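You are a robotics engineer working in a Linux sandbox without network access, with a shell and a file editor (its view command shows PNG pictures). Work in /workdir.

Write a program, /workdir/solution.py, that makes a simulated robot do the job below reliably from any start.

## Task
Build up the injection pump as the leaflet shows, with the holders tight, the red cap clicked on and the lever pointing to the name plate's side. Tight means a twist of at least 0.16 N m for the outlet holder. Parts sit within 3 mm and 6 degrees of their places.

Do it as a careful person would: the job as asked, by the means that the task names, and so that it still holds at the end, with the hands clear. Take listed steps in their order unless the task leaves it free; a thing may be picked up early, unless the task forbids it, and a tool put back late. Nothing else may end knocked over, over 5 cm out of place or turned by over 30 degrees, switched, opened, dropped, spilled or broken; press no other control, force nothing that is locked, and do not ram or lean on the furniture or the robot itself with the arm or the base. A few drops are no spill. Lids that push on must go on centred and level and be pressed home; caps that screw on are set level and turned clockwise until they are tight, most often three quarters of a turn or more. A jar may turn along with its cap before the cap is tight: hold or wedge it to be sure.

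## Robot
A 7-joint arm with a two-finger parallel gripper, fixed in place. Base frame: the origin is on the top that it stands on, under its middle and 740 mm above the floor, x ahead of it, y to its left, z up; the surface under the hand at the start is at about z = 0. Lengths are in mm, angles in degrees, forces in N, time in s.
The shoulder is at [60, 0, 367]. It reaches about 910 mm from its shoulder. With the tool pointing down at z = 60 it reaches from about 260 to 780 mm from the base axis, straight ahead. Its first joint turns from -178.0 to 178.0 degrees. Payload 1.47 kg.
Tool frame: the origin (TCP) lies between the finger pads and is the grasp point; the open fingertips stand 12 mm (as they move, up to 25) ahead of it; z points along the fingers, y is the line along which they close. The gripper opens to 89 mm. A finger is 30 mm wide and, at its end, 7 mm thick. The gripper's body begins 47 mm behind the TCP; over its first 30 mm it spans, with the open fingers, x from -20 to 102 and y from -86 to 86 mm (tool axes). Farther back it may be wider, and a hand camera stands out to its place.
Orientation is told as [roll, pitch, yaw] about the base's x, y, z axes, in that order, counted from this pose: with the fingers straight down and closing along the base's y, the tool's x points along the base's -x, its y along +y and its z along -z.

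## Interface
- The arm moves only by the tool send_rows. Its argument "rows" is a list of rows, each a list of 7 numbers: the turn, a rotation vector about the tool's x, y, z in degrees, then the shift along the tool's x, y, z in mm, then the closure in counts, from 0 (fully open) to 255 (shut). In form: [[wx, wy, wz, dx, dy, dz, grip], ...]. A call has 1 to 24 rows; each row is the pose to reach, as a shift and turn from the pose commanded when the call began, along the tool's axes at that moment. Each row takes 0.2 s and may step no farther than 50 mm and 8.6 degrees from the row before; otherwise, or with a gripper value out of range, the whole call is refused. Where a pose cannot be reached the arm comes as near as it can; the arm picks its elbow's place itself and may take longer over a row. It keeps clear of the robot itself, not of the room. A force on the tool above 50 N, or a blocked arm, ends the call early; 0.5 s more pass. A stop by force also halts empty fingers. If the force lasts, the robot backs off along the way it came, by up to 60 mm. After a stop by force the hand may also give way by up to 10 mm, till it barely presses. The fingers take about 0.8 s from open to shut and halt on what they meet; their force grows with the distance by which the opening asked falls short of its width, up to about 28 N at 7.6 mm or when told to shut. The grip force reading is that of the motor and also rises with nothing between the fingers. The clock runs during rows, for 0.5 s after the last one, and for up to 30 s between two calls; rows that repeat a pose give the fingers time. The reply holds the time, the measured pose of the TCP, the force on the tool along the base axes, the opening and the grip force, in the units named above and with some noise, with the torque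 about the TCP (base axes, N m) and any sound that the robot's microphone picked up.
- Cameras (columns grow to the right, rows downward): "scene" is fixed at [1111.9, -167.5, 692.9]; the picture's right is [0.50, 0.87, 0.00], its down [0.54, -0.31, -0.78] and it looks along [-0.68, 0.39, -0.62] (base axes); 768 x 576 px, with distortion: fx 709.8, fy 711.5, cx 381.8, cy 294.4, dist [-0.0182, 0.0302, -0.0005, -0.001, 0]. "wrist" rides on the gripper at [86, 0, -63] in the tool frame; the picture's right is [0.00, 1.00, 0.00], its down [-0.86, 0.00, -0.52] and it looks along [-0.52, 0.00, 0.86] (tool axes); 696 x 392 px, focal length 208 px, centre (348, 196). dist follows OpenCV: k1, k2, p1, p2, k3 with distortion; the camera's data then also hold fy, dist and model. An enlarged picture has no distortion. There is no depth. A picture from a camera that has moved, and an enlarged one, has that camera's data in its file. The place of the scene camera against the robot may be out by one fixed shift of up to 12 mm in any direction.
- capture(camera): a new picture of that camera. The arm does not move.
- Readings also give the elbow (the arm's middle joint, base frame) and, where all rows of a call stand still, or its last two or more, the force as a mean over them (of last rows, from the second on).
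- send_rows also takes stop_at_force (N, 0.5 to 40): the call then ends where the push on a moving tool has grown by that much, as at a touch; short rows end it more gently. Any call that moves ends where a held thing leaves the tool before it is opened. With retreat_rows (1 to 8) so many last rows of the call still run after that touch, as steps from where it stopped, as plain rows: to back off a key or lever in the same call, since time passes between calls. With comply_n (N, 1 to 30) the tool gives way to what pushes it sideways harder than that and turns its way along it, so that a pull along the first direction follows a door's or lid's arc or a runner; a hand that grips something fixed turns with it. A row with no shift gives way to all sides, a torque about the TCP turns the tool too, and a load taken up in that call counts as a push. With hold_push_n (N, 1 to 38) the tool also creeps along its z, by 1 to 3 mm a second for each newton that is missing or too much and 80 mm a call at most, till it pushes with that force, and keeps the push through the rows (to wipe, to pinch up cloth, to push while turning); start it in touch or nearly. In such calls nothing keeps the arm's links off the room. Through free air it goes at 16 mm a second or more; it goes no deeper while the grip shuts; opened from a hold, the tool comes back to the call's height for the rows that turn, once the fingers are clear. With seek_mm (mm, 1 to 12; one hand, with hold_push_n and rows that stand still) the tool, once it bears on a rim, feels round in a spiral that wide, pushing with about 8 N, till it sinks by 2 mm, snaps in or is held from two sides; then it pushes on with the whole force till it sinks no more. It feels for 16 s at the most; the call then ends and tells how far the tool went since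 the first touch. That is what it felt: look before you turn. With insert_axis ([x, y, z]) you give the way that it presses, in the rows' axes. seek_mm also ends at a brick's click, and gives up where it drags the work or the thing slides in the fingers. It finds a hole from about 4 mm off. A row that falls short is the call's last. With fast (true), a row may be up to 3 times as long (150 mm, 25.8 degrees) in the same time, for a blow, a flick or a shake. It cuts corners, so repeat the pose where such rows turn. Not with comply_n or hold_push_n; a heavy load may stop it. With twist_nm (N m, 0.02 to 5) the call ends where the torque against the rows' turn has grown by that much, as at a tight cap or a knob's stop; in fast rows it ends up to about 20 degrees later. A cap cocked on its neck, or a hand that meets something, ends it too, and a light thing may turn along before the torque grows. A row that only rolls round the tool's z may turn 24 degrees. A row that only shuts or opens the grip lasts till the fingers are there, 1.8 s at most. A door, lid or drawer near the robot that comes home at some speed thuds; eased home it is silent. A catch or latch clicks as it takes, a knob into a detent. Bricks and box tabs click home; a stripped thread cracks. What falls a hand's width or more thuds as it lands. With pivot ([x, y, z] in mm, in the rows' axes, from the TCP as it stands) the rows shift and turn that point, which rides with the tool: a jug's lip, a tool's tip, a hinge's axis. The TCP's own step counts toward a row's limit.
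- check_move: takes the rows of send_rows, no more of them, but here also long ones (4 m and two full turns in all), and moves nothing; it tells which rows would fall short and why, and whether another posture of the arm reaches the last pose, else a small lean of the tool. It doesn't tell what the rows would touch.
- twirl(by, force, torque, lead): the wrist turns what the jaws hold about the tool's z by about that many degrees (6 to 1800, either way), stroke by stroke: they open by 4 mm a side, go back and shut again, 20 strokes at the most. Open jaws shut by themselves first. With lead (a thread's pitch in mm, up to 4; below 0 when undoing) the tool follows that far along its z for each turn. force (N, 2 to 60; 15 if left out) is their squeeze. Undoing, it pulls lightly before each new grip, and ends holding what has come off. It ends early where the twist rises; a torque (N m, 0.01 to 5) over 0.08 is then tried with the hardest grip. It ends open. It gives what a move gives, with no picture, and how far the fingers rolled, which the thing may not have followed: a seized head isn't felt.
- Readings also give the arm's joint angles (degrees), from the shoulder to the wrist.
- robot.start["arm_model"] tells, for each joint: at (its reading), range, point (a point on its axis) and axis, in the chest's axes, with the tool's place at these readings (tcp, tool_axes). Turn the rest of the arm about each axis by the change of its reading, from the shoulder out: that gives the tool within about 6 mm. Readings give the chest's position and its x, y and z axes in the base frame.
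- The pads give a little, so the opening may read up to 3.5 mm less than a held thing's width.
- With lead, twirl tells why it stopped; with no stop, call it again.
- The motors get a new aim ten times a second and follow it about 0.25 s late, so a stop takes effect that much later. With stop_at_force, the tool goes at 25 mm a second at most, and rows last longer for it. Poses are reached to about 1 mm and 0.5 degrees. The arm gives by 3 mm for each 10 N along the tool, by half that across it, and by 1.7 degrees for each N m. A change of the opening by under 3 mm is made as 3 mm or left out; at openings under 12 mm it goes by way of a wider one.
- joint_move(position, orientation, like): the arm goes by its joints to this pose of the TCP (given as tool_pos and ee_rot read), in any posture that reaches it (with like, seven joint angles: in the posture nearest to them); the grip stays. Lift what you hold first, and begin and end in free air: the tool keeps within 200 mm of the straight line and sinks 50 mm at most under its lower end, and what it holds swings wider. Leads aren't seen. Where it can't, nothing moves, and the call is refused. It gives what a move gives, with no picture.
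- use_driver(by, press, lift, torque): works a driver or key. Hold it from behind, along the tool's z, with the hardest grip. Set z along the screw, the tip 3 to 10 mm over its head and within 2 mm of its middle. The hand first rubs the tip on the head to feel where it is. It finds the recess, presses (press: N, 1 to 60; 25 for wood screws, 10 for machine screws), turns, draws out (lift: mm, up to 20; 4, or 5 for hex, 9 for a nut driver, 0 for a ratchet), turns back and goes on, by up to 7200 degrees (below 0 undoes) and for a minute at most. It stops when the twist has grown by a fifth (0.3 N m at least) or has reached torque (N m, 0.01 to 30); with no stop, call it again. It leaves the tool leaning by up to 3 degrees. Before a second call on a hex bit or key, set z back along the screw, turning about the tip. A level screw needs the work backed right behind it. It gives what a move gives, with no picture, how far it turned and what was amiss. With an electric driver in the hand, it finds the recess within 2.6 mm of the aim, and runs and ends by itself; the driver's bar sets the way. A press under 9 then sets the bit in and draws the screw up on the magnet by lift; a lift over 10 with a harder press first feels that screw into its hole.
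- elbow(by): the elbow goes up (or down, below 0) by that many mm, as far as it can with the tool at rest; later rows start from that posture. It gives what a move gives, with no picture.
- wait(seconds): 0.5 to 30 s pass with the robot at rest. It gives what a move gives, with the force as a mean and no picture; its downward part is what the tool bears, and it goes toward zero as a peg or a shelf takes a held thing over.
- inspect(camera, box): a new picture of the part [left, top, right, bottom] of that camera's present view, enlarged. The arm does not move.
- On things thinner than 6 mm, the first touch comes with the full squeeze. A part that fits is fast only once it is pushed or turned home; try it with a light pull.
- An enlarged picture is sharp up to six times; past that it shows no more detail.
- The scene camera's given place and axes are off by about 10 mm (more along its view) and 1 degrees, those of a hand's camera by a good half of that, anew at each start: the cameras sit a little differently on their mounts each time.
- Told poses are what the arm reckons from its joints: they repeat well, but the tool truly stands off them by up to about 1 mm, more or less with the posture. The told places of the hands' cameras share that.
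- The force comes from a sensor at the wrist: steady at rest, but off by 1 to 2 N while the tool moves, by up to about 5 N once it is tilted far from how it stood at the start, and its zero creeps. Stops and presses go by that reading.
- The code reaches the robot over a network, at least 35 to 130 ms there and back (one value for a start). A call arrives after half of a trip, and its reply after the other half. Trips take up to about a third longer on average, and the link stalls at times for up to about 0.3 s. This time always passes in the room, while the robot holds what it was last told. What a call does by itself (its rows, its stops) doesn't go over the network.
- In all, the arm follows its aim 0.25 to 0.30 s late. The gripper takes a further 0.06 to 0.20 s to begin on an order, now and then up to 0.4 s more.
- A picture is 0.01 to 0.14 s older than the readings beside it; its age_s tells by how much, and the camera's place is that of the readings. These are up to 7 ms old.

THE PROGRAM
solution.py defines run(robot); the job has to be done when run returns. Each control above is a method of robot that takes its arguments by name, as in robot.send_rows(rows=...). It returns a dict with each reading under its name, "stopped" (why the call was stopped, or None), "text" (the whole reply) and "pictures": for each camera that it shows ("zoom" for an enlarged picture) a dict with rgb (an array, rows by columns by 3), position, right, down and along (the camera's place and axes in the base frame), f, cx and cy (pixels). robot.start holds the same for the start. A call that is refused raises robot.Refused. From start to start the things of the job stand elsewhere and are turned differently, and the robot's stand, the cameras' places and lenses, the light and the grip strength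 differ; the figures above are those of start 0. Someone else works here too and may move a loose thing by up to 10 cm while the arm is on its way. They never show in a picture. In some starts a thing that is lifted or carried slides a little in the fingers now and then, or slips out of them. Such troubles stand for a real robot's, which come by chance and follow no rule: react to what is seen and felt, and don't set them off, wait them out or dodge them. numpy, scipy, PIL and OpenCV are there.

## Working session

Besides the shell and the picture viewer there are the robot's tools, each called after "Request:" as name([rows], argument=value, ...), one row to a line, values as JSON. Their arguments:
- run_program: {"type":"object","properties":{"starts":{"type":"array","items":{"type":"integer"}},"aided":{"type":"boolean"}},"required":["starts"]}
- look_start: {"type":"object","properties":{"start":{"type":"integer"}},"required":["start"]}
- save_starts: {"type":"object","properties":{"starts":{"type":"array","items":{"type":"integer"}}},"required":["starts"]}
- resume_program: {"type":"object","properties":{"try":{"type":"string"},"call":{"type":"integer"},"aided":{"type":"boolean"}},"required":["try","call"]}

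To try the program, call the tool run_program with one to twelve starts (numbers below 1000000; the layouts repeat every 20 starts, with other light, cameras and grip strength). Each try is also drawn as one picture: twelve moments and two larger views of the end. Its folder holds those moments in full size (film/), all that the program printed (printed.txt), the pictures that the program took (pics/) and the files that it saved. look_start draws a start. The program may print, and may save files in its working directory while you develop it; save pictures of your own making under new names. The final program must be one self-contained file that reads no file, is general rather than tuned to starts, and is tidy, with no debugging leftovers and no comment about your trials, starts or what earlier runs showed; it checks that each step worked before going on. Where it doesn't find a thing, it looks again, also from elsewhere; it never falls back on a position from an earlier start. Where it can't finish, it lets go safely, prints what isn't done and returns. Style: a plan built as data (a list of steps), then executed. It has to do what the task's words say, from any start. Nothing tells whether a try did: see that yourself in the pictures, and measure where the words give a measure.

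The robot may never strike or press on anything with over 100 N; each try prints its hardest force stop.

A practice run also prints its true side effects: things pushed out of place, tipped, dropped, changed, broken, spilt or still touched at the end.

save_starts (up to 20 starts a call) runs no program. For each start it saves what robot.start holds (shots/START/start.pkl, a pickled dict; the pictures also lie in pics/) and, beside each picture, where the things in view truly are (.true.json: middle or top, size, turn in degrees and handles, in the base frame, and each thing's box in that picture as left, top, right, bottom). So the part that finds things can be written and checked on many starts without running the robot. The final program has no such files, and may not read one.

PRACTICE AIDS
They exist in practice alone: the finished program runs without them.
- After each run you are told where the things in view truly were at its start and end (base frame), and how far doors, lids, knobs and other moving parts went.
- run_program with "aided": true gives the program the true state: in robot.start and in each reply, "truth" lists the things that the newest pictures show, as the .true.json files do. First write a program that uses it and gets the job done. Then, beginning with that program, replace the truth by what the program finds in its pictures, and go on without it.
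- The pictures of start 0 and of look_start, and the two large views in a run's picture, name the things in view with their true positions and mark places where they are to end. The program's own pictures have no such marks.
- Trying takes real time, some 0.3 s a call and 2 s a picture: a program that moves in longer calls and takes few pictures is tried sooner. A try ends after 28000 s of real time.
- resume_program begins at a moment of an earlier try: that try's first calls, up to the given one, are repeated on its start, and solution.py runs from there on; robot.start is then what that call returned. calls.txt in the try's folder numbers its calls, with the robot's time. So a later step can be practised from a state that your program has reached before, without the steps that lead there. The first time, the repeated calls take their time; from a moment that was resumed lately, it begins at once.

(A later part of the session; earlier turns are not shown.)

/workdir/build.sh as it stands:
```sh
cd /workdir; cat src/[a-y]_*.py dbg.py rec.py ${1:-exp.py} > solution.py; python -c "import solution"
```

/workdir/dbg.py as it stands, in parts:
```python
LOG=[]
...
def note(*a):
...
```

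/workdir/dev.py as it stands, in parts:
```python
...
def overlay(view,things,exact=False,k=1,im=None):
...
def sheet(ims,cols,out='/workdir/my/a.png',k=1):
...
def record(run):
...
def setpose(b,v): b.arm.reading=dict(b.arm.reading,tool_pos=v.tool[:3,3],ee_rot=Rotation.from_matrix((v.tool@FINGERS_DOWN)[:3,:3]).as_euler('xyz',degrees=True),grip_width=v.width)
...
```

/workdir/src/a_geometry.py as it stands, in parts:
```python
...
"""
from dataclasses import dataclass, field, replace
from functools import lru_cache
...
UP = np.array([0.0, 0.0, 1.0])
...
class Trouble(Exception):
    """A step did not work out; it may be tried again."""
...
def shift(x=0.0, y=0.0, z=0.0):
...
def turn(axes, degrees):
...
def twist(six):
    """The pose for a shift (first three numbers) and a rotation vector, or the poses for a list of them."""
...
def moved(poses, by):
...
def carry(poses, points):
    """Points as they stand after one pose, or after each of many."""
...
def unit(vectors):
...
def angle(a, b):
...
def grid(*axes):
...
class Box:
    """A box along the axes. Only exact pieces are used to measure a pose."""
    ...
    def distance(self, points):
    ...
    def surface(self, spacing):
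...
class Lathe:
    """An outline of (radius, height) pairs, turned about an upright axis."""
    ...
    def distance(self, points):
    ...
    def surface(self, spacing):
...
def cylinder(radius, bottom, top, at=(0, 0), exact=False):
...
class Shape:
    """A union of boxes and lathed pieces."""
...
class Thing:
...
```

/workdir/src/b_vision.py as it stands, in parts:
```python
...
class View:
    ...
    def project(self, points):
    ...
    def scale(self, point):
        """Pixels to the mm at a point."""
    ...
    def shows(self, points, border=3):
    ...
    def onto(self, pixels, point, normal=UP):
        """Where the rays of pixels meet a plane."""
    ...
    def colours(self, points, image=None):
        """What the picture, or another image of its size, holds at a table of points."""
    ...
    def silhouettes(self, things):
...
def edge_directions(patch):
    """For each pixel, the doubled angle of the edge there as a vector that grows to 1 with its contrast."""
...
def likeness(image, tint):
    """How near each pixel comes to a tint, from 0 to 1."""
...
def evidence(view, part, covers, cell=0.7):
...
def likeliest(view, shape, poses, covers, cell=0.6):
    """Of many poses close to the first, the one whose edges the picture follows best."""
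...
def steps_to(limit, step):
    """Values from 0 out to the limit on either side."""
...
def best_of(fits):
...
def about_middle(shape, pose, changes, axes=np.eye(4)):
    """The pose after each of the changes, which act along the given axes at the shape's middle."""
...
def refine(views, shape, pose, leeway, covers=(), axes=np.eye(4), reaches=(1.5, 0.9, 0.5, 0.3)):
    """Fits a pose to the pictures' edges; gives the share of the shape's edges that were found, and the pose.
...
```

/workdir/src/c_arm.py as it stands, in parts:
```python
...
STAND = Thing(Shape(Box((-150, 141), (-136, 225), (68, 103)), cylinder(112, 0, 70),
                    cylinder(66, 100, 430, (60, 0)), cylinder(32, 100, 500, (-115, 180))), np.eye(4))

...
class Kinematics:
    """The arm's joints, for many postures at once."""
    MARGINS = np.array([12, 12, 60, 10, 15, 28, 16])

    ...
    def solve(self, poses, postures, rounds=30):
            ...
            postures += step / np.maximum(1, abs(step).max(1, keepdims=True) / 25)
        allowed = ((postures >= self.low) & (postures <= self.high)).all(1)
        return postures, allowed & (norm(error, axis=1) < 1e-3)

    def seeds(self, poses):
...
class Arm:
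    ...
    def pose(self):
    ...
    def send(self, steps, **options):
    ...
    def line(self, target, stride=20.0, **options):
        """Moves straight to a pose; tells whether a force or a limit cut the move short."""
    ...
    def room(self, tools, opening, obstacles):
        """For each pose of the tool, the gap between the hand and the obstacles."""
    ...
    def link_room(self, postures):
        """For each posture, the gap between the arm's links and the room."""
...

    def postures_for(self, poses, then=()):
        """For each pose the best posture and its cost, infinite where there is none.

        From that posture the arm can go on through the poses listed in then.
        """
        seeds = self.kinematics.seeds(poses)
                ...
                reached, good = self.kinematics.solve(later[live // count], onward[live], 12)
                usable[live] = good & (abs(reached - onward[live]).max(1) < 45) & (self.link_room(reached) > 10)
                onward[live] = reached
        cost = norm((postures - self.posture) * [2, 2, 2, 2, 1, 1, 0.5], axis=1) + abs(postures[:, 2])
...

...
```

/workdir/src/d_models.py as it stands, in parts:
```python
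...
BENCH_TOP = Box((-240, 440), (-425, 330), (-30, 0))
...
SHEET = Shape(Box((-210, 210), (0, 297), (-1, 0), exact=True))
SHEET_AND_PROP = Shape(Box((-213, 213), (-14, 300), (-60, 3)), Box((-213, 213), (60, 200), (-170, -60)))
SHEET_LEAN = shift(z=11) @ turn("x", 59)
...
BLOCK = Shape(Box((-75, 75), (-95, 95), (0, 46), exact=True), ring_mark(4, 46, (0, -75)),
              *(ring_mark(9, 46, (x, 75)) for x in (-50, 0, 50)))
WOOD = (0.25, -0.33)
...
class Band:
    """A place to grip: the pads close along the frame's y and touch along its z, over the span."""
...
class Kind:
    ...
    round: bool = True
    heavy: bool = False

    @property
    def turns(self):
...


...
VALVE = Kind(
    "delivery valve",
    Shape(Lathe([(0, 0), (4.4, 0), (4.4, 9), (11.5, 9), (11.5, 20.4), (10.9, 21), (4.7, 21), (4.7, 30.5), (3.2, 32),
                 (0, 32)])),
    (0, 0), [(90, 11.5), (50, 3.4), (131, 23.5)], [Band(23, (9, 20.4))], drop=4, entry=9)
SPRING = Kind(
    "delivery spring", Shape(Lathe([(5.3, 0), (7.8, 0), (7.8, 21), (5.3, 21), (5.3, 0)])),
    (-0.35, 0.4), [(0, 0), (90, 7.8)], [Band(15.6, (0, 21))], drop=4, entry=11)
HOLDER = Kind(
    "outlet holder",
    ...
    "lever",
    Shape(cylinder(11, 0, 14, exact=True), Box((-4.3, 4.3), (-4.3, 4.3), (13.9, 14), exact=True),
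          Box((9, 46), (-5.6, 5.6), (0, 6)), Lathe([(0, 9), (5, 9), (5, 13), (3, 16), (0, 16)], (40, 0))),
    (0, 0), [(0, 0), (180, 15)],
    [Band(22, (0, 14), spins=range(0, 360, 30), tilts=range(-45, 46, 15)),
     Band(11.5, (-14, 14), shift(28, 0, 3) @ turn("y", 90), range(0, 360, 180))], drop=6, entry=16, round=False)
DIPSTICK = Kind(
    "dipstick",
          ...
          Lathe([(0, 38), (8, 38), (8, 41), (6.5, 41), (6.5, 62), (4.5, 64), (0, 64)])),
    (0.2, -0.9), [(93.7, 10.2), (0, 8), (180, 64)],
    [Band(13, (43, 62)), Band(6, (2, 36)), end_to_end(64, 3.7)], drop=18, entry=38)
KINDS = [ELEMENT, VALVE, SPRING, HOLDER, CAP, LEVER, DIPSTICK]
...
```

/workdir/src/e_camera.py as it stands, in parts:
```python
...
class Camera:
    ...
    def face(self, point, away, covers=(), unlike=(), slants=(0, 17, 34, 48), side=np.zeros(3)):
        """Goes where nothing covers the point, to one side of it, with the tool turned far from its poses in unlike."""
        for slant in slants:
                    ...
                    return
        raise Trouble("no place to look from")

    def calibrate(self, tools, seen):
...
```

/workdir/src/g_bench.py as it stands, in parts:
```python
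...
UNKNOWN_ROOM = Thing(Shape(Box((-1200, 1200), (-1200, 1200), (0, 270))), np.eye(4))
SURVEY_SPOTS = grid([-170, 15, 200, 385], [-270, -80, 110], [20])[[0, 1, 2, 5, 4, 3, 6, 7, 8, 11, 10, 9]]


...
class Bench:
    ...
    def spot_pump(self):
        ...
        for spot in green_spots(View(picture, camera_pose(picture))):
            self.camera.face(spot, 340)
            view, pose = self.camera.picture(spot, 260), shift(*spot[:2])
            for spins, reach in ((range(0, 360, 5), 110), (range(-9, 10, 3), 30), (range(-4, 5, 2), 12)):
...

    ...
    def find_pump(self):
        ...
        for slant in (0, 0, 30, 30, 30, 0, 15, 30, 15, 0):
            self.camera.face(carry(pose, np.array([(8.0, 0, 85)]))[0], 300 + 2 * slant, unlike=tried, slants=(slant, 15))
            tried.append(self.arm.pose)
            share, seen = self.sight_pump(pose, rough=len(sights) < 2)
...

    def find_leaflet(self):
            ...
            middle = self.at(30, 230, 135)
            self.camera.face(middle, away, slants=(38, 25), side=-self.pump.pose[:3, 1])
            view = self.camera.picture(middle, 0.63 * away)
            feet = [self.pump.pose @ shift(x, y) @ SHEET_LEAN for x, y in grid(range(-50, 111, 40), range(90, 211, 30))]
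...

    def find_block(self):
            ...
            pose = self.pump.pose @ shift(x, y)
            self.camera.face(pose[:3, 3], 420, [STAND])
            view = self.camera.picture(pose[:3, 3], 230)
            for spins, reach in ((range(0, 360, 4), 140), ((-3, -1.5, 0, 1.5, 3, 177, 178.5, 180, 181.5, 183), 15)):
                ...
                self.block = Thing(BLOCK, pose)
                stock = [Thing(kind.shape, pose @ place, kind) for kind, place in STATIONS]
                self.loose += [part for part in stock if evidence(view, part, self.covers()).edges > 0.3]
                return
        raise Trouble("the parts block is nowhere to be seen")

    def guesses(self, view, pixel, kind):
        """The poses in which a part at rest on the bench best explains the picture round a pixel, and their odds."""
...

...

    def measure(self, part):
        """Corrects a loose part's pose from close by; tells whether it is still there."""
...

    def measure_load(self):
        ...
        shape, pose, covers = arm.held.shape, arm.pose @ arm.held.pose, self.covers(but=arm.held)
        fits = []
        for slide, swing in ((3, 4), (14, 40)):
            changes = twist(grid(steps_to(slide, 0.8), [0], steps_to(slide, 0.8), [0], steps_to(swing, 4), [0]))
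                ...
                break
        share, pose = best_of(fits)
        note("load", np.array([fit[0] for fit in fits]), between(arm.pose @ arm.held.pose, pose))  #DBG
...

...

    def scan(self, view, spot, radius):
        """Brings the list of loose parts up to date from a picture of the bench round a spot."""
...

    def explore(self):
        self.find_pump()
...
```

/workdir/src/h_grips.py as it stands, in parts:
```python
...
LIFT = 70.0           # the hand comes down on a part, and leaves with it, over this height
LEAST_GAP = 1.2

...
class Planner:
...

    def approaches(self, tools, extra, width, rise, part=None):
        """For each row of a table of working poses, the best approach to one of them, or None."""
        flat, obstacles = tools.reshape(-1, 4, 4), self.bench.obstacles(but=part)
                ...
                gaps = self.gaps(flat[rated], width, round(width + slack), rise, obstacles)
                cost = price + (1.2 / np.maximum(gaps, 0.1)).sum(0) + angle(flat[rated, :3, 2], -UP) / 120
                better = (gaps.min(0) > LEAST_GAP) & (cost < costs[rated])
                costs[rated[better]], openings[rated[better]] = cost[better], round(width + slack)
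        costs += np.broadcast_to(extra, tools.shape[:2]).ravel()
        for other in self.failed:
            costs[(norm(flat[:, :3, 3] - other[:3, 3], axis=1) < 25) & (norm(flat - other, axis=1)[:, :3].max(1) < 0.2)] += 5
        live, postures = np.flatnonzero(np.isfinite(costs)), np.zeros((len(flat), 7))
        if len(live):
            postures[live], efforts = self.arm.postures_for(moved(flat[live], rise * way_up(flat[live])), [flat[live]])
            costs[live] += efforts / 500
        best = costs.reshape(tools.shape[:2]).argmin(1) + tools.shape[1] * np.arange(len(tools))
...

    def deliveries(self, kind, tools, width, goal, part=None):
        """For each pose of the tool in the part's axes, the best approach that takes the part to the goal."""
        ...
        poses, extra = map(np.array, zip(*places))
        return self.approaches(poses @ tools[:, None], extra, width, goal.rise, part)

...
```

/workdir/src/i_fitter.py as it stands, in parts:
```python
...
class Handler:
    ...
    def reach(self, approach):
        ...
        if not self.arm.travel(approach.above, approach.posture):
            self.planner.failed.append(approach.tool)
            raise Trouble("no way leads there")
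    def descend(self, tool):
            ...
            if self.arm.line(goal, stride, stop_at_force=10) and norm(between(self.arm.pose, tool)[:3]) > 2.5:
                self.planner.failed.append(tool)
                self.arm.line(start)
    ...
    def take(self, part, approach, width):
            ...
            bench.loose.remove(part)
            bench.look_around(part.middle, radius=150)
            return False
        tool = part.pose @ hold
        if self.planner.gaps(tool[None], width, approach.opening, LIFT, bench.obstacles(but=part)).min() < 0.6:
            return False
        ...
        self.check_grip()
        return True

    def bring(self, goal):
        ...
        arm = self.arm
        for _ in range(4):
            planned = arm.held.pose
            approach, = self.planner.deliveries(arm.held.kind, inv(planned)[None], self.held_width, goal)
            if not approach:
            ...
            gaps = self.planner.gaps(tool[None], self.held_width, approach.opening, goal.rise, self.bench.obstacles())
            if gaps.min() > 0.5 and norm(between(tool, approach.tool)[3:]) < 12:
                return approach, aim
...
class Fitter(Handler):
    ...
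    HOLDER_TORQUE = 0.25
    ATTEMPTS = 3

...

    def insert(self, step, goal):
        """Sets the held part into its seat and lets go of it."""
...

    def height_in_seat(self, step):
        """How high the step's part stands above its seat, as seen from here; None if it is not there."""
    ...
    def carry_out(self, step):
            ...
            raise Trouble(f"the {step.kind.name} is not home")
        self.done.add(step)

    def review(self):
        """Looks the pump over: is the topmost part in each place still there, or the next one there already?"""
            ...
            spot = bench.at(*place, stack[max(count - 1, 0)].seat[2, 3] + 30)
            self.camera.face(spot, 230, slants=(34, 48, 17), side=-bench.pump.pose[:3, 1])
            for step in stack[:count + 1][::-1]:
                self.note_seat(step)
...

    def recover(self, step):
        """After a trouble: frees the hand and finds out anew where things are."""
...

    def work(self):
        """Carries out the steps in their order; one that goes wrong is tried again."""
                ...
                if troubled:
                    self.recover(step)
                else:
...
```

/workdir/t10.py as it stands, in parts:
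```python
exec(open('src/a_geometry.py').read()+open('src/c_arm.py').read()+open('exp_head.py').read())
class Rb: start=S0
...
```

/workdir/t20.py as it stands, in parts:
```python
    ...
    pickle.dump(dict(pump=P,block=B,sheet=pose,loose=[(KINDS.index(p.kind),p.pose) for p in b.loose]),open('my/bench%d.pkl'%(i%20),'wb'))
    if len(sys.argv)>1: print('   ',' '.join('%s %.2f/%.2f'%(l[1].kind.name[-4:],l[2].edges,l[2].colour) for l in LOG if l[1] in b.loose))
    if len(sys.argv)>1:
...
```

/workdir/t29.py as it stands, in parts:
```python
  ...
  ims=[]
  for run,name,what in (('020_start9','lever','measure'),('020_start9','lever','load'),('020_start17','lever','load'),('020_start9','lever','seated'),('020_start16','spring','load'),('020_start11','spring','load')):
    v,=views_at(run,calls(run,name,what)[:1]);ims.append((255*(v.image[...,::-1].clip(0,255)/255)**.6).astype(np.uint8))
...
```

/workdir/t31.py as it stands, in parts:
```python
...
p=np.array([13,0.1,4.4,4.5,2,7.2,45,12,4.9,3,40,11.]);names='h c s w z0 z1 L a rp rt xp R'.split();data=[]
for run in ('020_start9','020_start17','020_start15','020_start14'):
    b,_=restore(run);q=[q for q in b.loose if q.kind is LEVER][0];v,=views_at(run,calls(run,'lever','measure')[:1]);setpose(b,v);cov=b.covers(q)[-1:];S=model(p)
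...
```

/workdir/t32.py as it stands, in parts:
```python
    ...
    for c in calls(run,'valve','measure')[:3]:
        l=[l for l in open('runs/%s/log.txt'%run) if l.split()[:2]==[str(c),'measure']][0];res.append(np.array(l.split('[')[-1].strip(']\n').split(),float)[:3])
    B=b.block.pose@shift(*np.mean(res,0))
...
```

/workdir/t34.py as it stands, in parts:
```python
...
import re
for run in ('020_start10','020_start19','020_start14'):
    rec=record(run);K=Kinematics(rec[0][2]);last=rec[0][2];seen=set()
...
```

```bash
cd /workdir; cp -r src my/src_v1; python - <<'E'
import re
def sub(f,a,b,n=1):
    s=open('src/'+f).read();assert s.count(a)==n,(f,a,s.count(a));open('src/'+f,'w').write(s.replace(a,b))
# arm
sub('c_arm.py','cylinder(32, 100, 500, (-115, 180))','cylinder(45, 100, 900, (-115, 180))')
sub('c_arm.py','MARGINS = np.array([12, 12, 60, 10, 15, 28, 16])','MARGINS = np.array([12, 10, 100, 8, 36, 25, 13])')
sub('c_arm.py','''    def postures_for(self, poses, then=()):
        """For each pose the best posture and its cost, infinite where there is none.

        From that posture the arm can go on through the poses listed in then.
        """''','''    def postures_for(self, poses, then=(), spare=1.0):
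        """For each pose the best posture and its cost, infinite where there is none.

        From that posture the arm can go on through the poses listed in then. With spare, it keeps more room.
        """''')
sub('c_arm.py','''                usable[live] = good & (abs(reached - onward[live]).max(1) < 45) & (self.link_room(reached) > 10)
''','''                usable[live] = (good & (abs(reached - onward[live]).max(1) < 45)
                                & (self.kinematics.play(reached) > 3 * spare) & (self.link_room(reached) > 4 + 7 * spare))
''')
sub('c_arm.py','''        allowed = ((postures >= self.low) & (postures <= self.high)).all(1)
        return postures, allowed & (norm(error, axis=1) < 1e-3)
''','''        return postures, (self.play(postures) > 0) & (norm(error, axis=1) < 1e-3)

    def play(self, postures):
        """For each posture, how near a joint comes to the end of its range."""
        return np.minimum(postures - self.low, self.high - postures).min(1)
''')
# models
sub('d_models.py','''    heavy: bool = False
''','''    heavy: bool = False
    coiled: bool = False  # its outline does not show how it leans
''')
sub('d_models.py','''Shape(Lathe([(5.3, 0), (7.8, 0), (7.8, 21), (5.3, 21), (5.3, 0)])),
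    (-0.35, 0.4), [(0, 0), (90, 7.8)], [Band(15.6, (0, 21))], drop=4, entry=11)''','''Shape(Lathe([(5.2, 0.7), (7.7, 0.7), (7.7, 21.5), (5.2, 21.5), (5.2, 0.7)])),
    (-0.35, 0.4), [(0, 0), (90, 7.8)], [Band(15.6, (0, 21))], drop=4, entry=11, coiled=True)''')
sub('d_models.py','''    Shape(cylinder(11, 0, 14, exact=True), Box((-4.3, 4.3), (-4.3, 4.3), (13.9, 14), exact=True),
          Box((9, 46), (-5.6, 5.6), (0, 6)), Lathe([(0, 9), (5, 9), (5, 13), (3, 16), (0, 16)], (40, 0))),
    (0, 0), [(0, 0), (180, 15)],
    [Band(22, (0, 14), spins=range(0, 360, 30), tilts=range(-45, 46, 15)),
     Band(11.5, (-14, 14), shift(28, 0, 3) @ turn("y", 90), range(0, 360, 180))], drop=6, entry=16, round=False)''',
'''    Shape(cylinder(11, 0, 13, exact=True), Box((-4.4, 4.4), (-4.4, 4.4), (12.9, 13), exact=True),
          Box((9, 45), (-4.3, 4.3), (1.6, 7.2), exact=True), cylinder(3, 7, 12, (40, 0)),
          Lathe([(0, 11.85), (4.7, 12.15), (3, 16), (0, 16)], (40, 0))),
    (0, 0), [(0, 0), (176, 13.8)],
    [Band(22, (0, 13), spins=range(0, 360, 30), tilts=range(-45, 46, 15)),
     Band(8.7, (-14, 14), shift(28, 0, 4.4) @ turn("y", 90), range(0, 360, 180))], drop=6, entry=16, round=False)''')
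# camera
sub('e_camera.py','''        """Goes where nothing covers the point, to one side of it, with the tool turned far from its poses in unlike."""''',
'''        """Goes where nothing covers the point, and tells whether it could.

        It prefers to look from the given side, with the tool turned far from its poses in unlike.
        """''')
sub('e_camera.py','''                    return
        raise Trouble("no place to look from")''','''                    return True
        return False''')
E
python - <<'E'
from t23 import *
k=load(0).arm.kinematics;print(k.low,k.high)
from t27 import *
b,V=restore('020_start16');rec=record('020_start16')
L=[l.split() for l in open('runs/020_start16/log.txt')]
for c in [int(l[0]) for l in L if l[1]=='block']:
    v=[v for v in V if v.call==c][0];setpose(b,v);b.loose=[]
    print(c,['%.2f/%.2f'%(e.edges,e.colour) for e in [evidence(v,Thing(k.shape,b.block.pose@p,k),b.covers()) for k,p in STATIONS]])
for run in ('020_start16','020_start11','020_start9','020_start14'):
  b,V=restore(run);L=[l for l in open('runs/%s/log.txt'%run)];out=[]
  for l in L:
    w=l.split()
    if w[1]=='take': mid=np.array(l.split('[')[1].split(']')[0].split(),float);name=[k for k in KINDS if k.name in l][0]
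    if w[1]=='measure':
        v=[v for v in V if v.call==int(w[0])][0];setpose(b,v);P=[p for p in b.loose if p.kind is name and norm(p.middle-mid)<5]
        if P: e=evidence(v,replace(P[0],pose=P[0].pose@twist(np.array(l.split('[')[1].split(']')[0].split(),float))),b.covers()[-1:]);out.append('%s %s e%.2f c%.2f'%(name.name.split()[-1][:3],w[2],e.edges,e.colour))
  print(run,' | '.join(out))
E
```

```text
[-163. -106.  -75.    5. -139.  -70. -162.] [163. 108.  75. 173. 139. 153. 162.]
41 ['0.93/0.77', '0.98/0.82', '0.92/0.76', '0.85/0.67', '0.93/0.64', '0.90/0.69']
342 ['0.12/0.00', '0.27/0.00', '0.08/0.00', '0.45/0.00', '0.43/0.00', '0.89/0.70']
471 ['0.11/0.00', '0.23/0.00', '0.11/0.00', '0.36/0.00', '0.45/0.00', '0.47/0.00']
583 ['0.13/0.00', '0.24/0.00', '0.13/0.00', '0.37/0.00', '0.46/0.00', '0.43/0.00']
020_start16 ele 0.79 e0.57 c0.72 | ele 0.84 e0.79 c0.70 | ele 0.75 e0.67 c0.72 | val 0.88 e0.54 c0.55 | val 0.84 e0.56 c0.51 | val 0.81 e0.73 c0.62 | spr 0.86 e0.87 c0.82 | spr 0.85 e0.88 c0.83 | spr 0.17 e0.18 c0.00 | spr 0.19 e0.17 c0.00 | spr 0.92 e0.89 c0.80 | spr 0.24 e0.20 c0.00 | spr 0.20 e0.18 c0.00 | spr 0.19 e0.13 c0.00 | spr 0.19 e0.21 c0.00 | spr 0.23 e0.20 c0.00 | spr 0.24 e0.09 c0.00
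020_start11 ele 0.85 e0.75 c0.74 | ele 0.85 e0.73 c0.76 | ele 0.86 e0.71 c0.76 | ele 0.80 e0.66 c0.72 | val 0.89 e0.52 c0.54 | val 0.85 e0.53 c0.52 | val 0.79 e0.68 c0.58 | spr 0.90 e0.87 c0.83 | spr 0.86 e0.87 c0.84 | spr 0.33 e0.14 c0.00 | spr 0.88 e0.85 c0.84 | spr 0.87 e0.84 c0.84 | hol 0.87 e0.60 c0.88
020_start9 ele 0.80 e0.74 c0.62 | ele 0.78 e0.71 c0.47 | ele 0.78 e0.72 c0.67 | val 0.87 e0.66 c0.47 | val 0.87 e0.66 c0.47 | val 0.92 e0.64 c0.46 | spr 0.83 e0.90 c0.80 | spr 0.84 e0.89 c0.82 | spr 0.87 e0.90 c0.82 | hol 0.88 e0.59 c0.84 | hol 0.69 e0.70 c0.88 | hol 0.88 e0.59 c0.86 | lev 0.67 e0.65 c0.77 | cap 0.92 e0.85 c0.53 | dip 0.73 e0.63 c0.30
020_start14 ele 0.87 e0.76 c0.70 | ele 0.85 e0.83 c0.69 | ele 0.84 e0.65 c0.73 | val 0.84 e0.73 c0.57 | val 0.88 e0.55 c0.46 | val 0.89 e0.55 c0.50 | spr 0.87 e0.90 c0.82 | spr 0.84 e0.90 c0.83 | spr 0.87 e0.90 c0.82 | hol 0.73 e0.66 c0.91 | hol 0.68 e0.75 c0.89 | hol 0.87 e0.63 c0.87 | lev 0.56 e0.68 c0.84 | cap 0.94 e0.92 c0.78
```

```bash
cd /workdir; python - <<'E'
from t27 import *
for run in ('020_start16','020_start11','020_start9','020_start14','020_start17','020_start12'):
  b,V=restore(run);out=[]
  for p in b.loose:
    if p.kind in (DIPSTICK,):
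      pt=carry(p.pose,np.array([[0,0,53.]]))
      for v in V:
        if 42<v.call<135 and v.shows(pt,20)[0] and v.scale(pt[0])>1.5:
            c=v.colours(pt[None]+np.array([[[0,0,0.]]]))[0,0];l=np.log(c+4);out.append('%d s%.1f %s %s'%(v.call,v.scale(pt[0]),c.round(),(l[::2]-l[1]).round(2)))
  print(run,' | '.join(out[:4]))
E
```

```text
020_start16 83 s3.0 [186. 151.  32.] [ 0.21 -1.47]
020_start11 86 s3.0 [169. 137.  38.] [ 0.2  -1.22]
020_start9 83 s2.2 [155. 125.  38.] [ 0.21 -1.12] | 92 s2.6 [177. 145.  48.] [ 0.19 -1.04] | 95 s3.1 [184. 147.  40.] [ 0.21 -1.24]
020_start14 
020_start17 79 s2.9 [237. 191.  44.] [ 0.21 -1.41]
020_start12 82 s3.3 [161. 128.  42.] [ 0.22 -1.05] | 85 s2.7 [86. 82. 80.] [ 0.04 -0.03]
```

```bash
cd /workdir; python - <<'E'
from t27 import *
b,V=restore('020_start16');pt=b.at(52,158,8);print(inv(b.pump.pose)@b.scenery[0].pose);ims=[]
for v in V:
    if 340<v.call<434 and v.shows(pt[None],20)[0]:
        u=v.project(pt).astype(int);im=overlay(v,[b.scenery[0]],k=2);im=np.pad(im,((250,250),(250,250),(0,0)));ims.append(im[2*u[1]+50:2*u[1]+450,2*u[0]+50:2*u[0]+450]);print(v.call)
sheet(ims[:4],4)
E
```

```text
[[  1.     0.03  -0.04  79.27]
 [ -0.05   0.51  -0.86 164.95]
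 [  0.     0.86   0.52  11.  ]
 [  0.     0.     0.     1.  ]]
351
354
369
427
433
```

View /workdir/my/a.png

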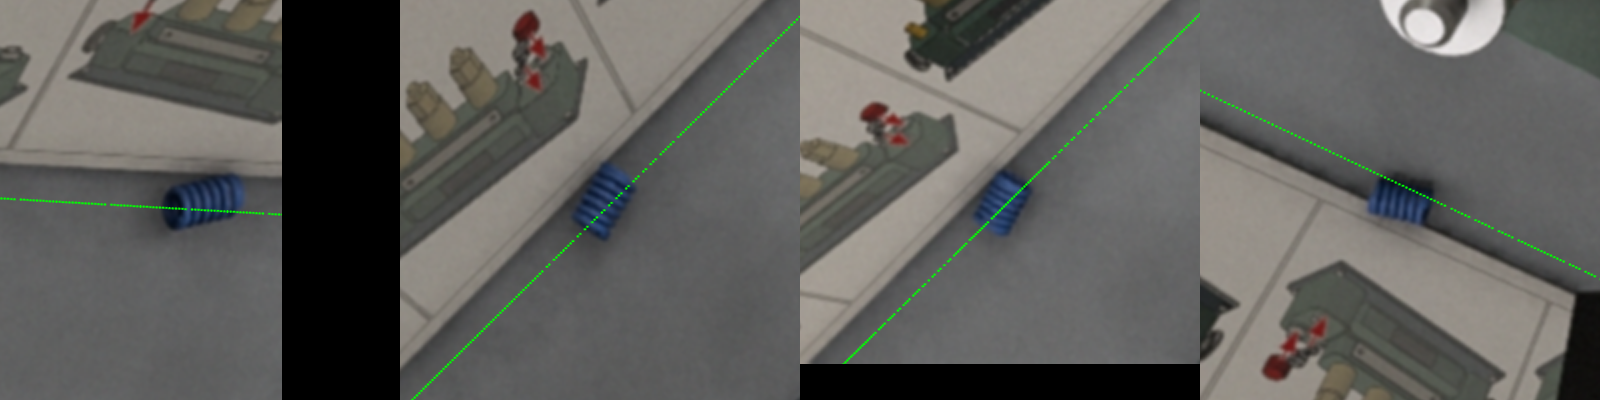

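```bash
cd /workdir; cat > t35.py <<'E'
from t27 import *
for run in ('020_start16','020_start9','020_start12'):
    b,V=restore(run);S=b.scenery[0];L=[l.split() for l in open('runs/%s/log.txt'%run)]
    foot=carry(S.pose,np.array([[0,0,0.]]))
    U=[v for v in V if 36<v.call<100 and v.shows(carry(S.pose,grid(range(-200,201,50),[0],[0])),10).sum()>2 and v.scale(foot[0])<2.2]
    print(run,[v.call for v in U])
    if run=='020_start16':
        ims=[]
        for v in U[:6]: ims.append(overlay(v,[Thing(SHEET,S.pose)],k=1))
        sheet(ims,3,k=.9)
E
python t35.py
```

```text
020_start16 [37, 40, 50, 53, 65, 68, 71]
020_start9 [37, 40, 50, 53, 68, 71]
020_start12 [38, 41, 49, 52, 55, 70]
```

View /workdir/my/a.png

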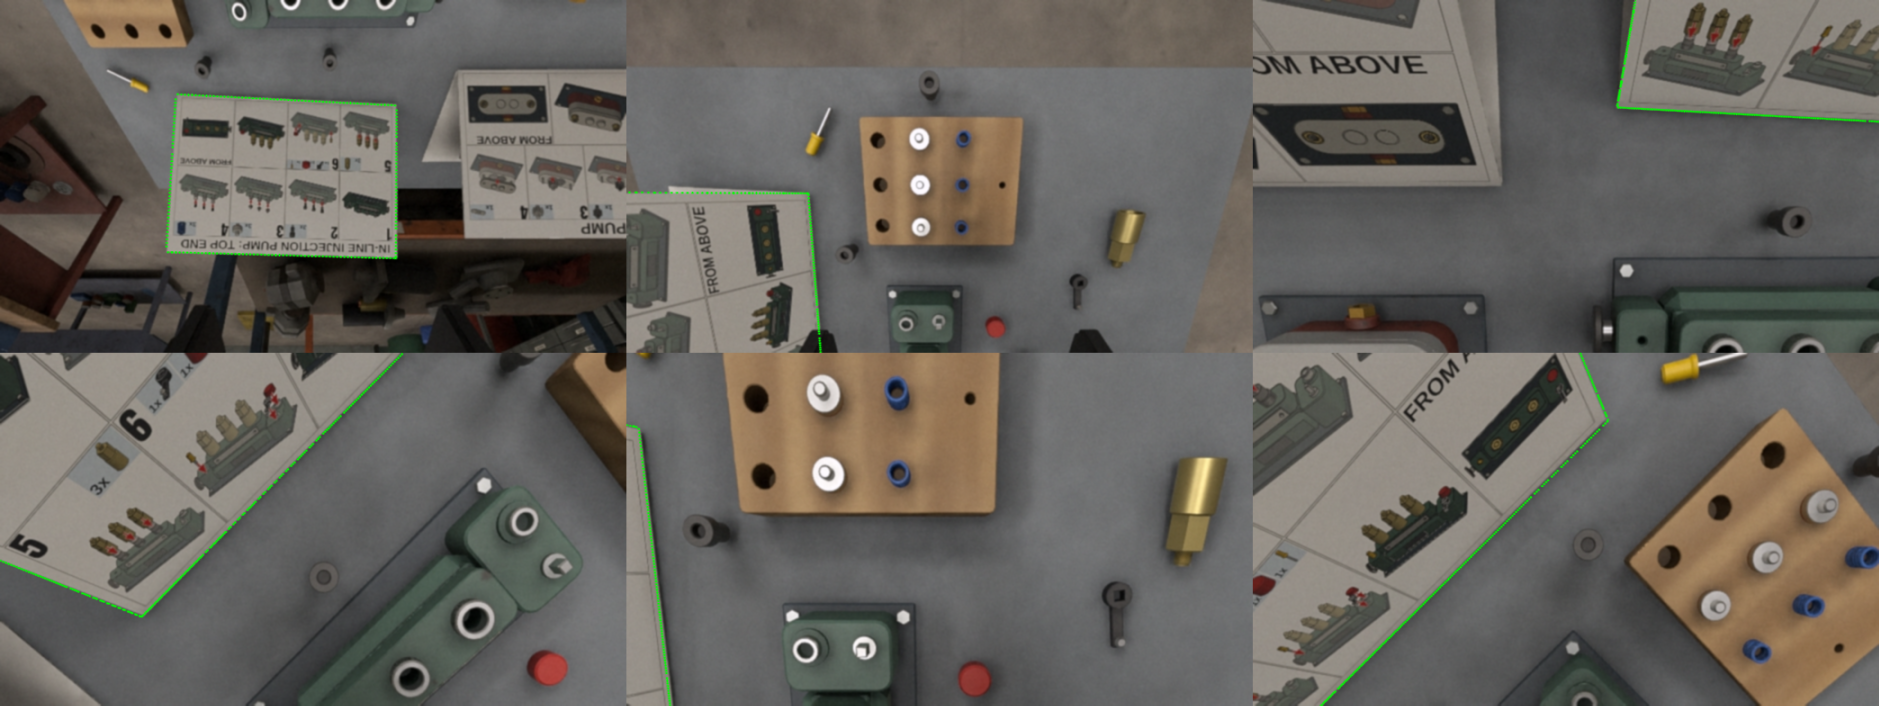

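```bash
cd /workdir; cat > ed.py <<'E'
def sub(f,a,b,n=1):
    s=open('src/'+f).read();assert s.count(a)==n,(f,a,s.count(a));open('src/'+f,'w').write(s.replace(a,b))
def cut(f,a,b,new):
    """replace from the start of a up to the start of b"""
    s=open('src/'+f).read();assert s.count(a)==1,(f,a,s.count(a));i=s.index(a);j=s.index(b,i+1) if b else len(s);open('src/'+f,'w').write(s[:i]+new+s[j:])
E
python - <<'E'
from ed import *
sub('d_models.py','Box((-213, 213), (-14, 300), (-60, 3))','Box((-213, 213), (-1.5, 300), (-60, 2))')
sub('d_models.py','(0.2, -0.9), [(93.7','(0.2, -1.15), [(93.7')
g='g_bench.py'
sub(g,'''SURVEY_SPOTS = grid([-170, 15, 200, 385], [-270, -80, 110], [20])[[0, 1, 2, 5, 4, 3, 6, 7, 8, 11, 10, 9]]
''','''SURVEY_ROUNDS = [  # places in the pump's axes, and the slants to see them from
    (grid([-170, 15, 200, 385], [-270, -80, 110], [20])[[0, 1, 2, 5, 4, 3, 6, 7, 8, 11, 10, 9]], (0, 17, 34)),
    (grid([-150, -40, 110, 290, 400], [-350, -180, 0, 120, 250], [20]), (25, 34, 0))]
''')
sub(g,'''            self.camera.face(spot, 340)
            view''','''            if not self.camera.face(spot, 340):
                continue
            view''')
sub(g,'''            self.camera.face(carry(pose, np.array([(8.0, 0, 85)]))[0], 300 + 2 * slant, unlike=tried, slants=(slant, 15))
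''','''            if not self.camera.face(pose[:3] @ (8, 0, 85, 1), 300 + 2 * slant, unlike=tried, slants=(slant, 15)):
                continue
''')
sub(g,'''            self.camera.face(middle, away, slants=(38, 25), side=-self.pump.pose[:3, 1])
''','''            if not self.camera.face(middle, away, slants=(38, 25), side=-self.pump.pose[:3, 1]):
                continue
''')
sub(g,'''            self.camera.face(pose[:3, 3], 420, [STAND])
''','''            if not self.camera.face(pose[:3, 3], 420, [STAND]):
                continue
''')
sub(g,'''                stock = [Thing(kind.shape, pose @ place, kind) for kind, place in STATIONS]
                self.loose += [part for part in stock if evidence(view, part, self.covers()).edges > 0.3]
                return
''','''                return self.take_stock(view)
''')
cut(g,'    def guesses(','    def measure(','''    def take_stock(self, view):
        """Adds the valves and springs that show in their places on the block."""
        for kind, place in STATIONS:
            part = Thing(kind.shape, self.block.pose @ place, kind)
            seen = evidence(view, part, self.covers())
            if seen.edges > 0.4 and seen.colour > 0.25 and all(norm(part.middle - other.middle) > 10 for other in self.loose):
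                self.loose.append(part)

    def missing(self):
        """The kinds of which fewer parts are known than the plan needs."""
        known = [part.kind for part in (*self.loose, *self.fitted.values())]
        return [kind for kind in KINDS if known.count(kind) < sum(step.kind is kind for step in PLAN)]

    def guesses(self, view, pixel, kind, floor):
        """The poses in which a part at rest on a floor best explains the picture round a pixel, and their odds."""
        for number, (tilt, height) in enumerate(kind.rests):
            pose = shift(z=floor + height) @ turn("y", tilt)
            middle = Thing(kind.shape, pose).middle
            pose = moved(pose, view.onto(pixel, middle) - middle)
            turns = not (kind.round and tilt % 180 == 0)
            for spins, reach, cell in ((range(0, 360, 15), kind.shape.radius, 1.5), (range(-9, 10, 3), 4, 0.8)):
                poses = spun(kind.shape, pose, spins if turns else [0])
                score, pose = search(view, kind.shape, poses, reach, cell, kind.tint)
                if score < 0.45:
                    break
            else:
                yield pose, 0.6 if number else 1.0

    def identify(self, view, point, floor=0.0, kinds=KINDS):
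        """The part that best explains what shows at a point, if there is one."""
        best, best_weight, covers = None, 0, self.covers()
        near = view.colours((point + grid(np.arange(-20, 21), np.arange(-20, 21), [0]))[None])
        for kind in kinds:
            if (likeness(near, kind.tint) > 0.5).mean() < 0.02:
                continue
            for guess, odds in self.guesses(view, view.project(point), kind, floor):
                _, pose = refine([view], kind.shape, guess, (2, 2, 0.3, 0.5, 0.5, 4), covers, reaches=(2, 1.5, 1))
                part = Thing(kind.shape, pose, kind)
                seen = evidence(view, part, covers)
                gaps = distance(covers, carry(pose, kind.shape.surface()) + 2 * UP)
                clear = gaps.min() > -3 and np.mean(gaps < 1) < 0.15
                weight = odds * (seen.edges - 0.38) * seen.length * np.sqrt(seen.colour)
                LOG.append((point, part, seen, clear, weight))  #DBG
                if clear and seen.shown > 0.5 and seen.colour > 0.18 and weight > best_weight:
                    best, best_weight = part, weight
        return best

''')
cut(g,'        fits = []\n        for slide','        share, pose = best_of(fits)','''        fits, swings = [], 0.01 if arm.held.kind.coiled else 1
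        for slide, swing in ((3, 4), (14, 40)):
            changes = twist(grid(steps_to(slide, 0.8), [0], steps_to(slide, 0.8), [0], steps_to(swing * swings, 4), [0]))
            guess = likeliest(view, shape, about_middle(shape, pose, changes, arm.pose), covers)
            share, fitted = refine([view], shape, guess, (1.5, 0.4, 1.5, 0.7 * swings, 3 * swings, swings), covers, arm.pose)
            fits.append((share - 0.06 * len(fits), fitted))
            if share > 0.7:
                break
''')
cut(g,'    def scan(','    def explore(','''    def forget_gone(self, view, parts):
        for part in parts:
            covers = self.covers(but=part)
            _, pose = refine([view], part.shape, part.pose, (1, 1, 0.5, 0.5, 0.5, 2), covers, reaches=(2, 1.5, 1))
            seen = evidence(view, replace(part, pose=pose), covers)
            if seen.shown > 0.6 and (seen.edges < 0.25 or seen.colour < 0.05):
                self.loose.remove(part)

    def scan(self, view, spot, radius, on_block=False):
        """Adds the parts that show round a spot, on the bench or on the block."""
        floor, ticks = BLOCK.high[2] if on_block else 0, np.arange(-radius, radius, 0.8)
        places = (spot * (1, 1, 0) + grid(ticks, ticks, [floor + 10])).reshape(len(ticks), -1, 3)
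        plan, below = view.colours(places), view.onto(view.project(places), floor * UP)
        if on_block:
            unexplained = (likeness(plan, WOOD) < 0.3) & (distance([self.block], below - 15 * UP) < -2)
        else:
            unexplained = norm(edge_directions(plan - cv2.GaussianBlur(plan, (0, 0), 3)), axis=-1) > 0.6
            unexplained &= BENCH_TOP.distance(carry(inv(self.pump.pose), below) - 15 * UP) < -4
        unexplained &= view.shows(places, border=14)
        explained = self.covers(but=self.block if on_block else None)
        for _ in range(12):
            unexplained &= cv2.dilate(view.colours(places, view.silhouettes(explained)), np.ones((11, 11))) == 0
            _, amount, _, (column, row) = cv2.minMaxLoc(cv2.GaussianBlur(unexplained.astype(np.float32), (0, 0), 10))
            if amount < 0.05:
                break
            part = self.identify(view, places[row, column], floor, self.missing() if on_block else KINDS)
            explained = [part] if part else []
            self.loose += explained
            unexplained &= norm(places - places[row, column], axis=-1) > 16

    def look_around(self, spot, radius=135, slants=(0, 17, 34)):
        """Brings the list of loose parts up to date round a spot."""
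        while distance([STAND], spot * (1, 1, 0) + 85 * UP) < 25:
            spot = spot + 10 * unit(self.pump.pose[:3, 3] - spot) * (1, 1, 0)
        if self.camera.face(spot, 420, [STAND], slants=slants):
            view = self.camera.picture(spot, radius)
            self.forget_gone(view, [part for part in self.loose if norm((part.middle - spot)[:2]) < radius])
            self.scan(view, spot, radius)
            if VALVE in self.missing() or SPRING in self.missing():
                self.take_stock(view)

    def look_at_block(self):
        if self.camera.face(self.block.middle, 380, [STAND]):
            view = self.camera.picture(self.block.middle, 125)
            self.take_stock(view)
            self.scan(view, self.block.middle, 125, on_block=True)

    def examine(self, part):
        """Looks at a part from close by, to be sure of what it is and how it lies."""
        floor = BLOCK.high[2] if part.middle[2] > BLOCK.high[2] else 0
        if self.camera.face(part.middle, 250, self.obstacles(but=part), slants=(30, 45, 17, 0)):
            self.loose.remove(part)
            found = self.identify(self.camera.picture(part.middle, 70), part.middle, floor)
            note("examine", part.kind.name, part.middle.round(), "%.0f" % angle(part.pose[:3, 2], UP), "->", found and (found.kind.name, "%.0f" % angle(found.pose[:3, 2], UP), (found.middle - part.middle).round(1)))  #DBG
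            self.loose += [found] if found else []

    def examine_new(self, known):
        """Examines the parts that are not among the known ones, unless they stand in their places on the block."""
        places = np.array([(self.block.pose @ place)[:3, 3] for _, place in STATIONS])
        for part in self.loose[::-1]:
            if part not in known and norm(places - part.pose[:3, 3], axis=1).min() > 2:
                self.examine(part)

    @contextmanager
    def from_high_up(self):
        """Keeps the arm above everything while it is not known where things are."""
        self.scenery.append(UNKNOWN_ROOM)
        try:
            yield
        finally:
            self.scenery.remove(UNKNOWN_ROOM)

    def survey(self):
        """Forgets the loose things and finds them anew; looks again from elsewhere while any is missing."""
        self.loose, self.block = [], None
        with self.from_high_up():
            self.find_block()
        for again, (spots, slants) in enumerate(SURVEY_ROUNDS):
            known = list(self.loose)
            with self.from_high_up():
                if again:
                    self.look_at_block()
                for spot in carry(self.pump.pose, spots):
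                    if self.missing() or not again:
                        self.look_around(spot, slants=slants)
            self.examine_new(known)
            if not self.missing():
                return

    def search(self, spot):
        """Looks for missing parts, first round a spot and then everywhere."""
        known = list(self.loose)
        self.look_around(spot, radius=150)
        if self.missing() and norm(spot - self.block.middle) < 220:
            self.look_at_block()
        self.examine_new(known)
        if self.missing():
            self.survey()

''')
sub('a_geometry.py','from dataclasses','from contextlib import contextmanager\nfrom dataclasses')
sub(g,'    def search(self, spot):','    def look_for_missing(self, spot):')
h='h_grips.py'
sub(h,'LEAST_GAP = 1.2','LEAST_GAP = 0.8')
sub(h,'def approaches(self, tools, extra, width, rise, part=None):\n        """For each row of a table of working poses, the best approach to one of them, or None."""','def approaches(self, tools, extra, width, rise, part=None, spare=0.4):\n        """For each row of a table of working poses, the best approach to one of them, or None.\n\n        Spare, from 0 to 1, is how much room is kept for what is not known yet.\n        """')
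sub(h,'+ angle(flat[rated, :3, 2], -UP) / 120\n                better = (gaps.min(0) > LEAST_GAP) &','+ (angle(flat[rated, :3, 2], -UP) / 65) ** 2\n                better = (gaps.min(0) > LEAST_GAP + spare) &')
sub(h,'''        for other in self.failed:
            costs[(norm(flat[:, :3, 3] - other[:3, 3], axis=1) < 25) & (norm(flat - other, axis=1)[:, :3].max(1) < 0.2)] += 5
''','''        for other, price in self.failed:
            apart = norm(flat - other, axis=1)
            costs[(apart[:, 3] < 25) & (apart[:, :3].max(1) < 0.2)] += price
''')
sub(h,'[flat[live]])\n','[flat[live]], spare)\n')
sub(h,'def deliveries(self, kind, tools, width, goal, part=None):','def deliveries(self, kind, tools, width, goal, part=None, spare=1.0):')
sub(h,'extra, width, goal.rise, part)','extra, width, goal.rise, part, spare)')
i='i_fitter.py'
sub(i,'self.planner.failed.append(approach.tool)','self.planner.failed.append((approach.tool, np.inf))',2)
sub(i,'self.planner.failed.append(tool)','self.planner.failed.append((tool, 5))')
sub(i,'bench.look_around(part.middle, radius=150)','bench.look_for_missing(part.middle)')
sub(i,'inv(planned)[None], self.held_width, goal)','inv(planned)[None], self.held_width, goal, spare=0)')
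sub(i,'        for _ in range(4):\n            planned','        for _ in range(6):\n            planned')
sub(i,'if gaps.min() > 0.5 and','if gaps.min() > LEAST_GAP and')
sub(i,'bench.obstacles(but=part)).min() < 0.6:','bench.obstacles(but=part)).min() < LEAST_GAP:')
cut(i,'    def insert(','    def height_in_seat','''    def feel_in(self, aim):
        """Feels for the seat with a part that has met its rim; gives the height that is left."""
        arm = self.arm
        arm.send([np.zeros(6)] * 6, hold_push_n=6, seek_mm=3, insert_axis=(-UP @ arm.pose[:3, :3]).tolist())
        self.check_grip()
        note("seek", arm.reading["stopped"], (arm.pose @ arm.held.pose)[:3, 3] - aim[:3, 3])  #DBG
        self.bench.measure_load()
        return (arm.pose @ arm.held.pose)[2, 3] - aim[2, 3]

    def insert(self, step, goal):
        """Sets the held part into its seat and lets go of it."""
        kind, bench = step.kind, self.bench
        seat = bench.pump.pose @ step.seat
        for _ in range(4):
            approach, aim = self.bring(goal)
            drop = aim[2, 3] - seat[2, 3]
            aim = bench.pump_from_here(seat[:3, 3] + kind.entry * UP) @ inv(bench.pump.pose) @ aim
            guided = kind.drop + 2.5 - drop
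            if self.lower(aim, kind.entry + 4 - drop) < guided or self.feel_in(aim) < guided:
                return self.leave(approach.opening, max(approach.rise, 60))
            self.arm.line(moved(self.arm.pose, (approach.above[2, 3] - self.arm.pose[2, 3]) * UP), 8)
        raise Trouble(f"the {kind.name} does not go in")

''')
sub(i,'''            self.camera.face(spot, 230, slants=(34, 48, 17), side=-bench.pump.pose[:3, 1])
''','''            if not self.camera.face(spot, 230, slants=(34, 48, 17), side=-bench.pump.pose[:3, 1]):
                raise Trouble("the pump cannot be looked over")
''')
cut(i,'    def recover(','    def work(','''    def recover(self):
        """After a trouble: frees the hand and finds out anew where things are."""
        where = self.arm.pose[:3, 3] * (1, 1, 0)
        self.free_hand()
        if distance([self.bench.pump], where + 30 * UP, far=100) < 60:
            self.review()
        self.bench.look_for_missing(where)

''')
sub(i,'self.recover(step)','self.recover()')
sub(i,'ATTEMPTS = 3','ATTEMPTS = 6')
sub(i,'        self.done.add(step)\n','        self.done.add(step)\n        self.planner.failed.clear()\n')
E
sh build.sh; cat >> t23.py <<'E'
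E
python - <<'E'
import shutil
for i in (9,11,12,14,15,16,17): shutil.copy('/workdir/runs/020_start%d/bench.pkl'%i,'/workdir/my/bench%d.pkl'%i)
E
export OMP_NUM_THREADS=1; (timeout 550 python t26.py 0 2 5 7 8 9 > my/o1 2>&1 & timeout 550 python t26.py 17 11 12 14 16 15 > my/o2 2>&1; wait); cat my/o1 my/o2 | cut -c1-400
```

```text
0 holder 6.4 37/60 w34 13s | holder 7.1 21/75 w34 11s | holder 7.3 37/60 w34 10s | lever 7.1 45/45 w22 3s | RELAY pstick 7.2 25/93 w64 22s | pstick 7.6 49/45 w13 36s
2 holder 9.1 26/75 w34 6s | holder 7.1 22/75 w34 12s | holder 6.8 36/60 w34 15s | lever 4.7 15/15 w22 2s | the dipstick cannot be gripped where it is!!! 30s
5 holder 7.2 36/60 w34 15s | holder 7.5 22/75 w34 13s | the outlet holder cannot be gripped where it is!!! 45s | lever 6.1 15/15 w22 1s | pstick 8.5 33/60 w13 12s
7 holder 6.5 37/60 w34 11s | holder 7.4 37/60 w34 10s | holder 6.5 37/60 w34 11s | lever 4.5 15/15 w22 2s | RELAY pstick 4.1 4/90 w6 23s | pstick 7.5 49/45 w13 38s
8 holder 6.7 37/60 w34 12s | holder 6.9 22/75 w34 12s | holder 8.3 16/90 w34 6s | lever 5.0 15/15 w22 2s | pstick 2.7 0/0 w13 1s
9 holder 6.6 36/60 w34 14s | holder 6.9 22/75 w34 13s | holder 6.6 36/60 w34 7s | lever 4.4 15/15 w22 2s | pstick 6.8 64/30 w13 15s
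17 holder 6.5 36/60 w34 12s | holder 6.9 21/75 w34 11s | holder 6.9 22/75 w34 5s | lever 4.5 15/15 w22 4s | RELAY pstick 4.7 19/75 w6 21s | pstick 7.6 49/45 w13 35s
11 holder 6.7 36/60 w34 15s | holder 9.2 7/90 w34 7s | RELAY holder 7.8 27/120 w34 20s | holder 6.7 37/60 w34 37s | lever 4.8 15/15 w22 2s | pstick 8.6 34/60 w13 9s
12 holder 7.2 36/60 w34 13s | holder 8.3 6/90 w34 10s | holder 8.7 68/30 w34 2s | lever 5.7 15/15 w22 2s | RELAY pstick 7.5 10/93 w64 23s | pstick 8.5 49/45 w13 37s
Traceback (most recent call last):
  File "/workdir/t26.py", line 8, in <module>
    try: part,(ap,w),stop=f.plan_move(k,goal)
                          ~~~~~~~~~~~^^^^^^^^
  File "/workdir/src/i_fitter.py", line 134, in plan_move
    raise Trouble(f"no {kind.name} is to be seen")
dev.Trouble: no dipstick is to be seen

During handling of the above exception, another exception occurred:

Traceback (most recent call last):
  File "/workdir/t26.py", line 9, in <module>
    except Trouble as e: out.append('%s!!! %.0fs'%(e,time.time()-t));b.loose.remove([p for p in b.loose if p.kind is k][0]);break
                                                                                    ~~~~~~~~~~~~~~~~~~~~~~~~~~~~~~~~~~~^^^
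IndexError: list index out of range
```

```bash
cd /workdir; cat > t36.py <<'E'
from t23 import *
def top(i,kind,r,half=110,k=2.4):
    b=load(i);part=min([p for p in b.loose if p.kind is kind],key=lambda p:abs(norm(p.middle[:2])-r));c=part.middle
    t=np.arange(-half,half,1/k);P=grid(t,t,[0]).reshape(len(t),-1,3)+c*(1,1,0);H=np.zeros(P.shape[:2])
    for z in range(2,200,6): H[distance(b.obstacles(),P+z*UP,far=2)<0]=z
    im=cv2.applyColorMap((np.sqrt(H/200)*255).astype(np.uint8),cv2.COLORMAP_VIRIDIS)[::-1,::-1].copy();u=-unit(c[:2])
    cv2.arrowedLine(im,(len(t)//2,len(t)//2),(int(len(t)/2-200*u[1]),int(len(t)/2-200*u[0])),(255,255,255),1,tipLength=.05)
    print(i,kind.name,c,part.pose[:3,2],[round(norm(p.middle[:2])) for p in b.loose if p.kind is kind],'gap',distance(b.obstacles(part),carry(part.pose,kind.shape.surface())).min());return im
if __name__=='__main__':
    b=load(5);r=[norm(p.middle[:2]) for p in b.loose if p.kind is HOLDER and (inv(b.pump.pose)@np.r_[p.middle,1])[1]>50][0]
    sheet([top(2,DIPSTICK,800),top(5,HOLDER,r),top(17,DIPSTICK,800)],3)
E
python t36.py
```

```text
2 dipstick [761.8  272.06   8.11] [-0.36 -0.93 -0.06] [809] gap 3.414910915981295
5 outlet holder [458.59 355.36  16.29] [-0.98  0.16 -0.11] [580, 433, 481] gap 5.97055206888153
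17 dipstick [768.9  259.84   8.2 ] [-0.95  0.31 -0.06] [812] gap 22.920024263099663
```

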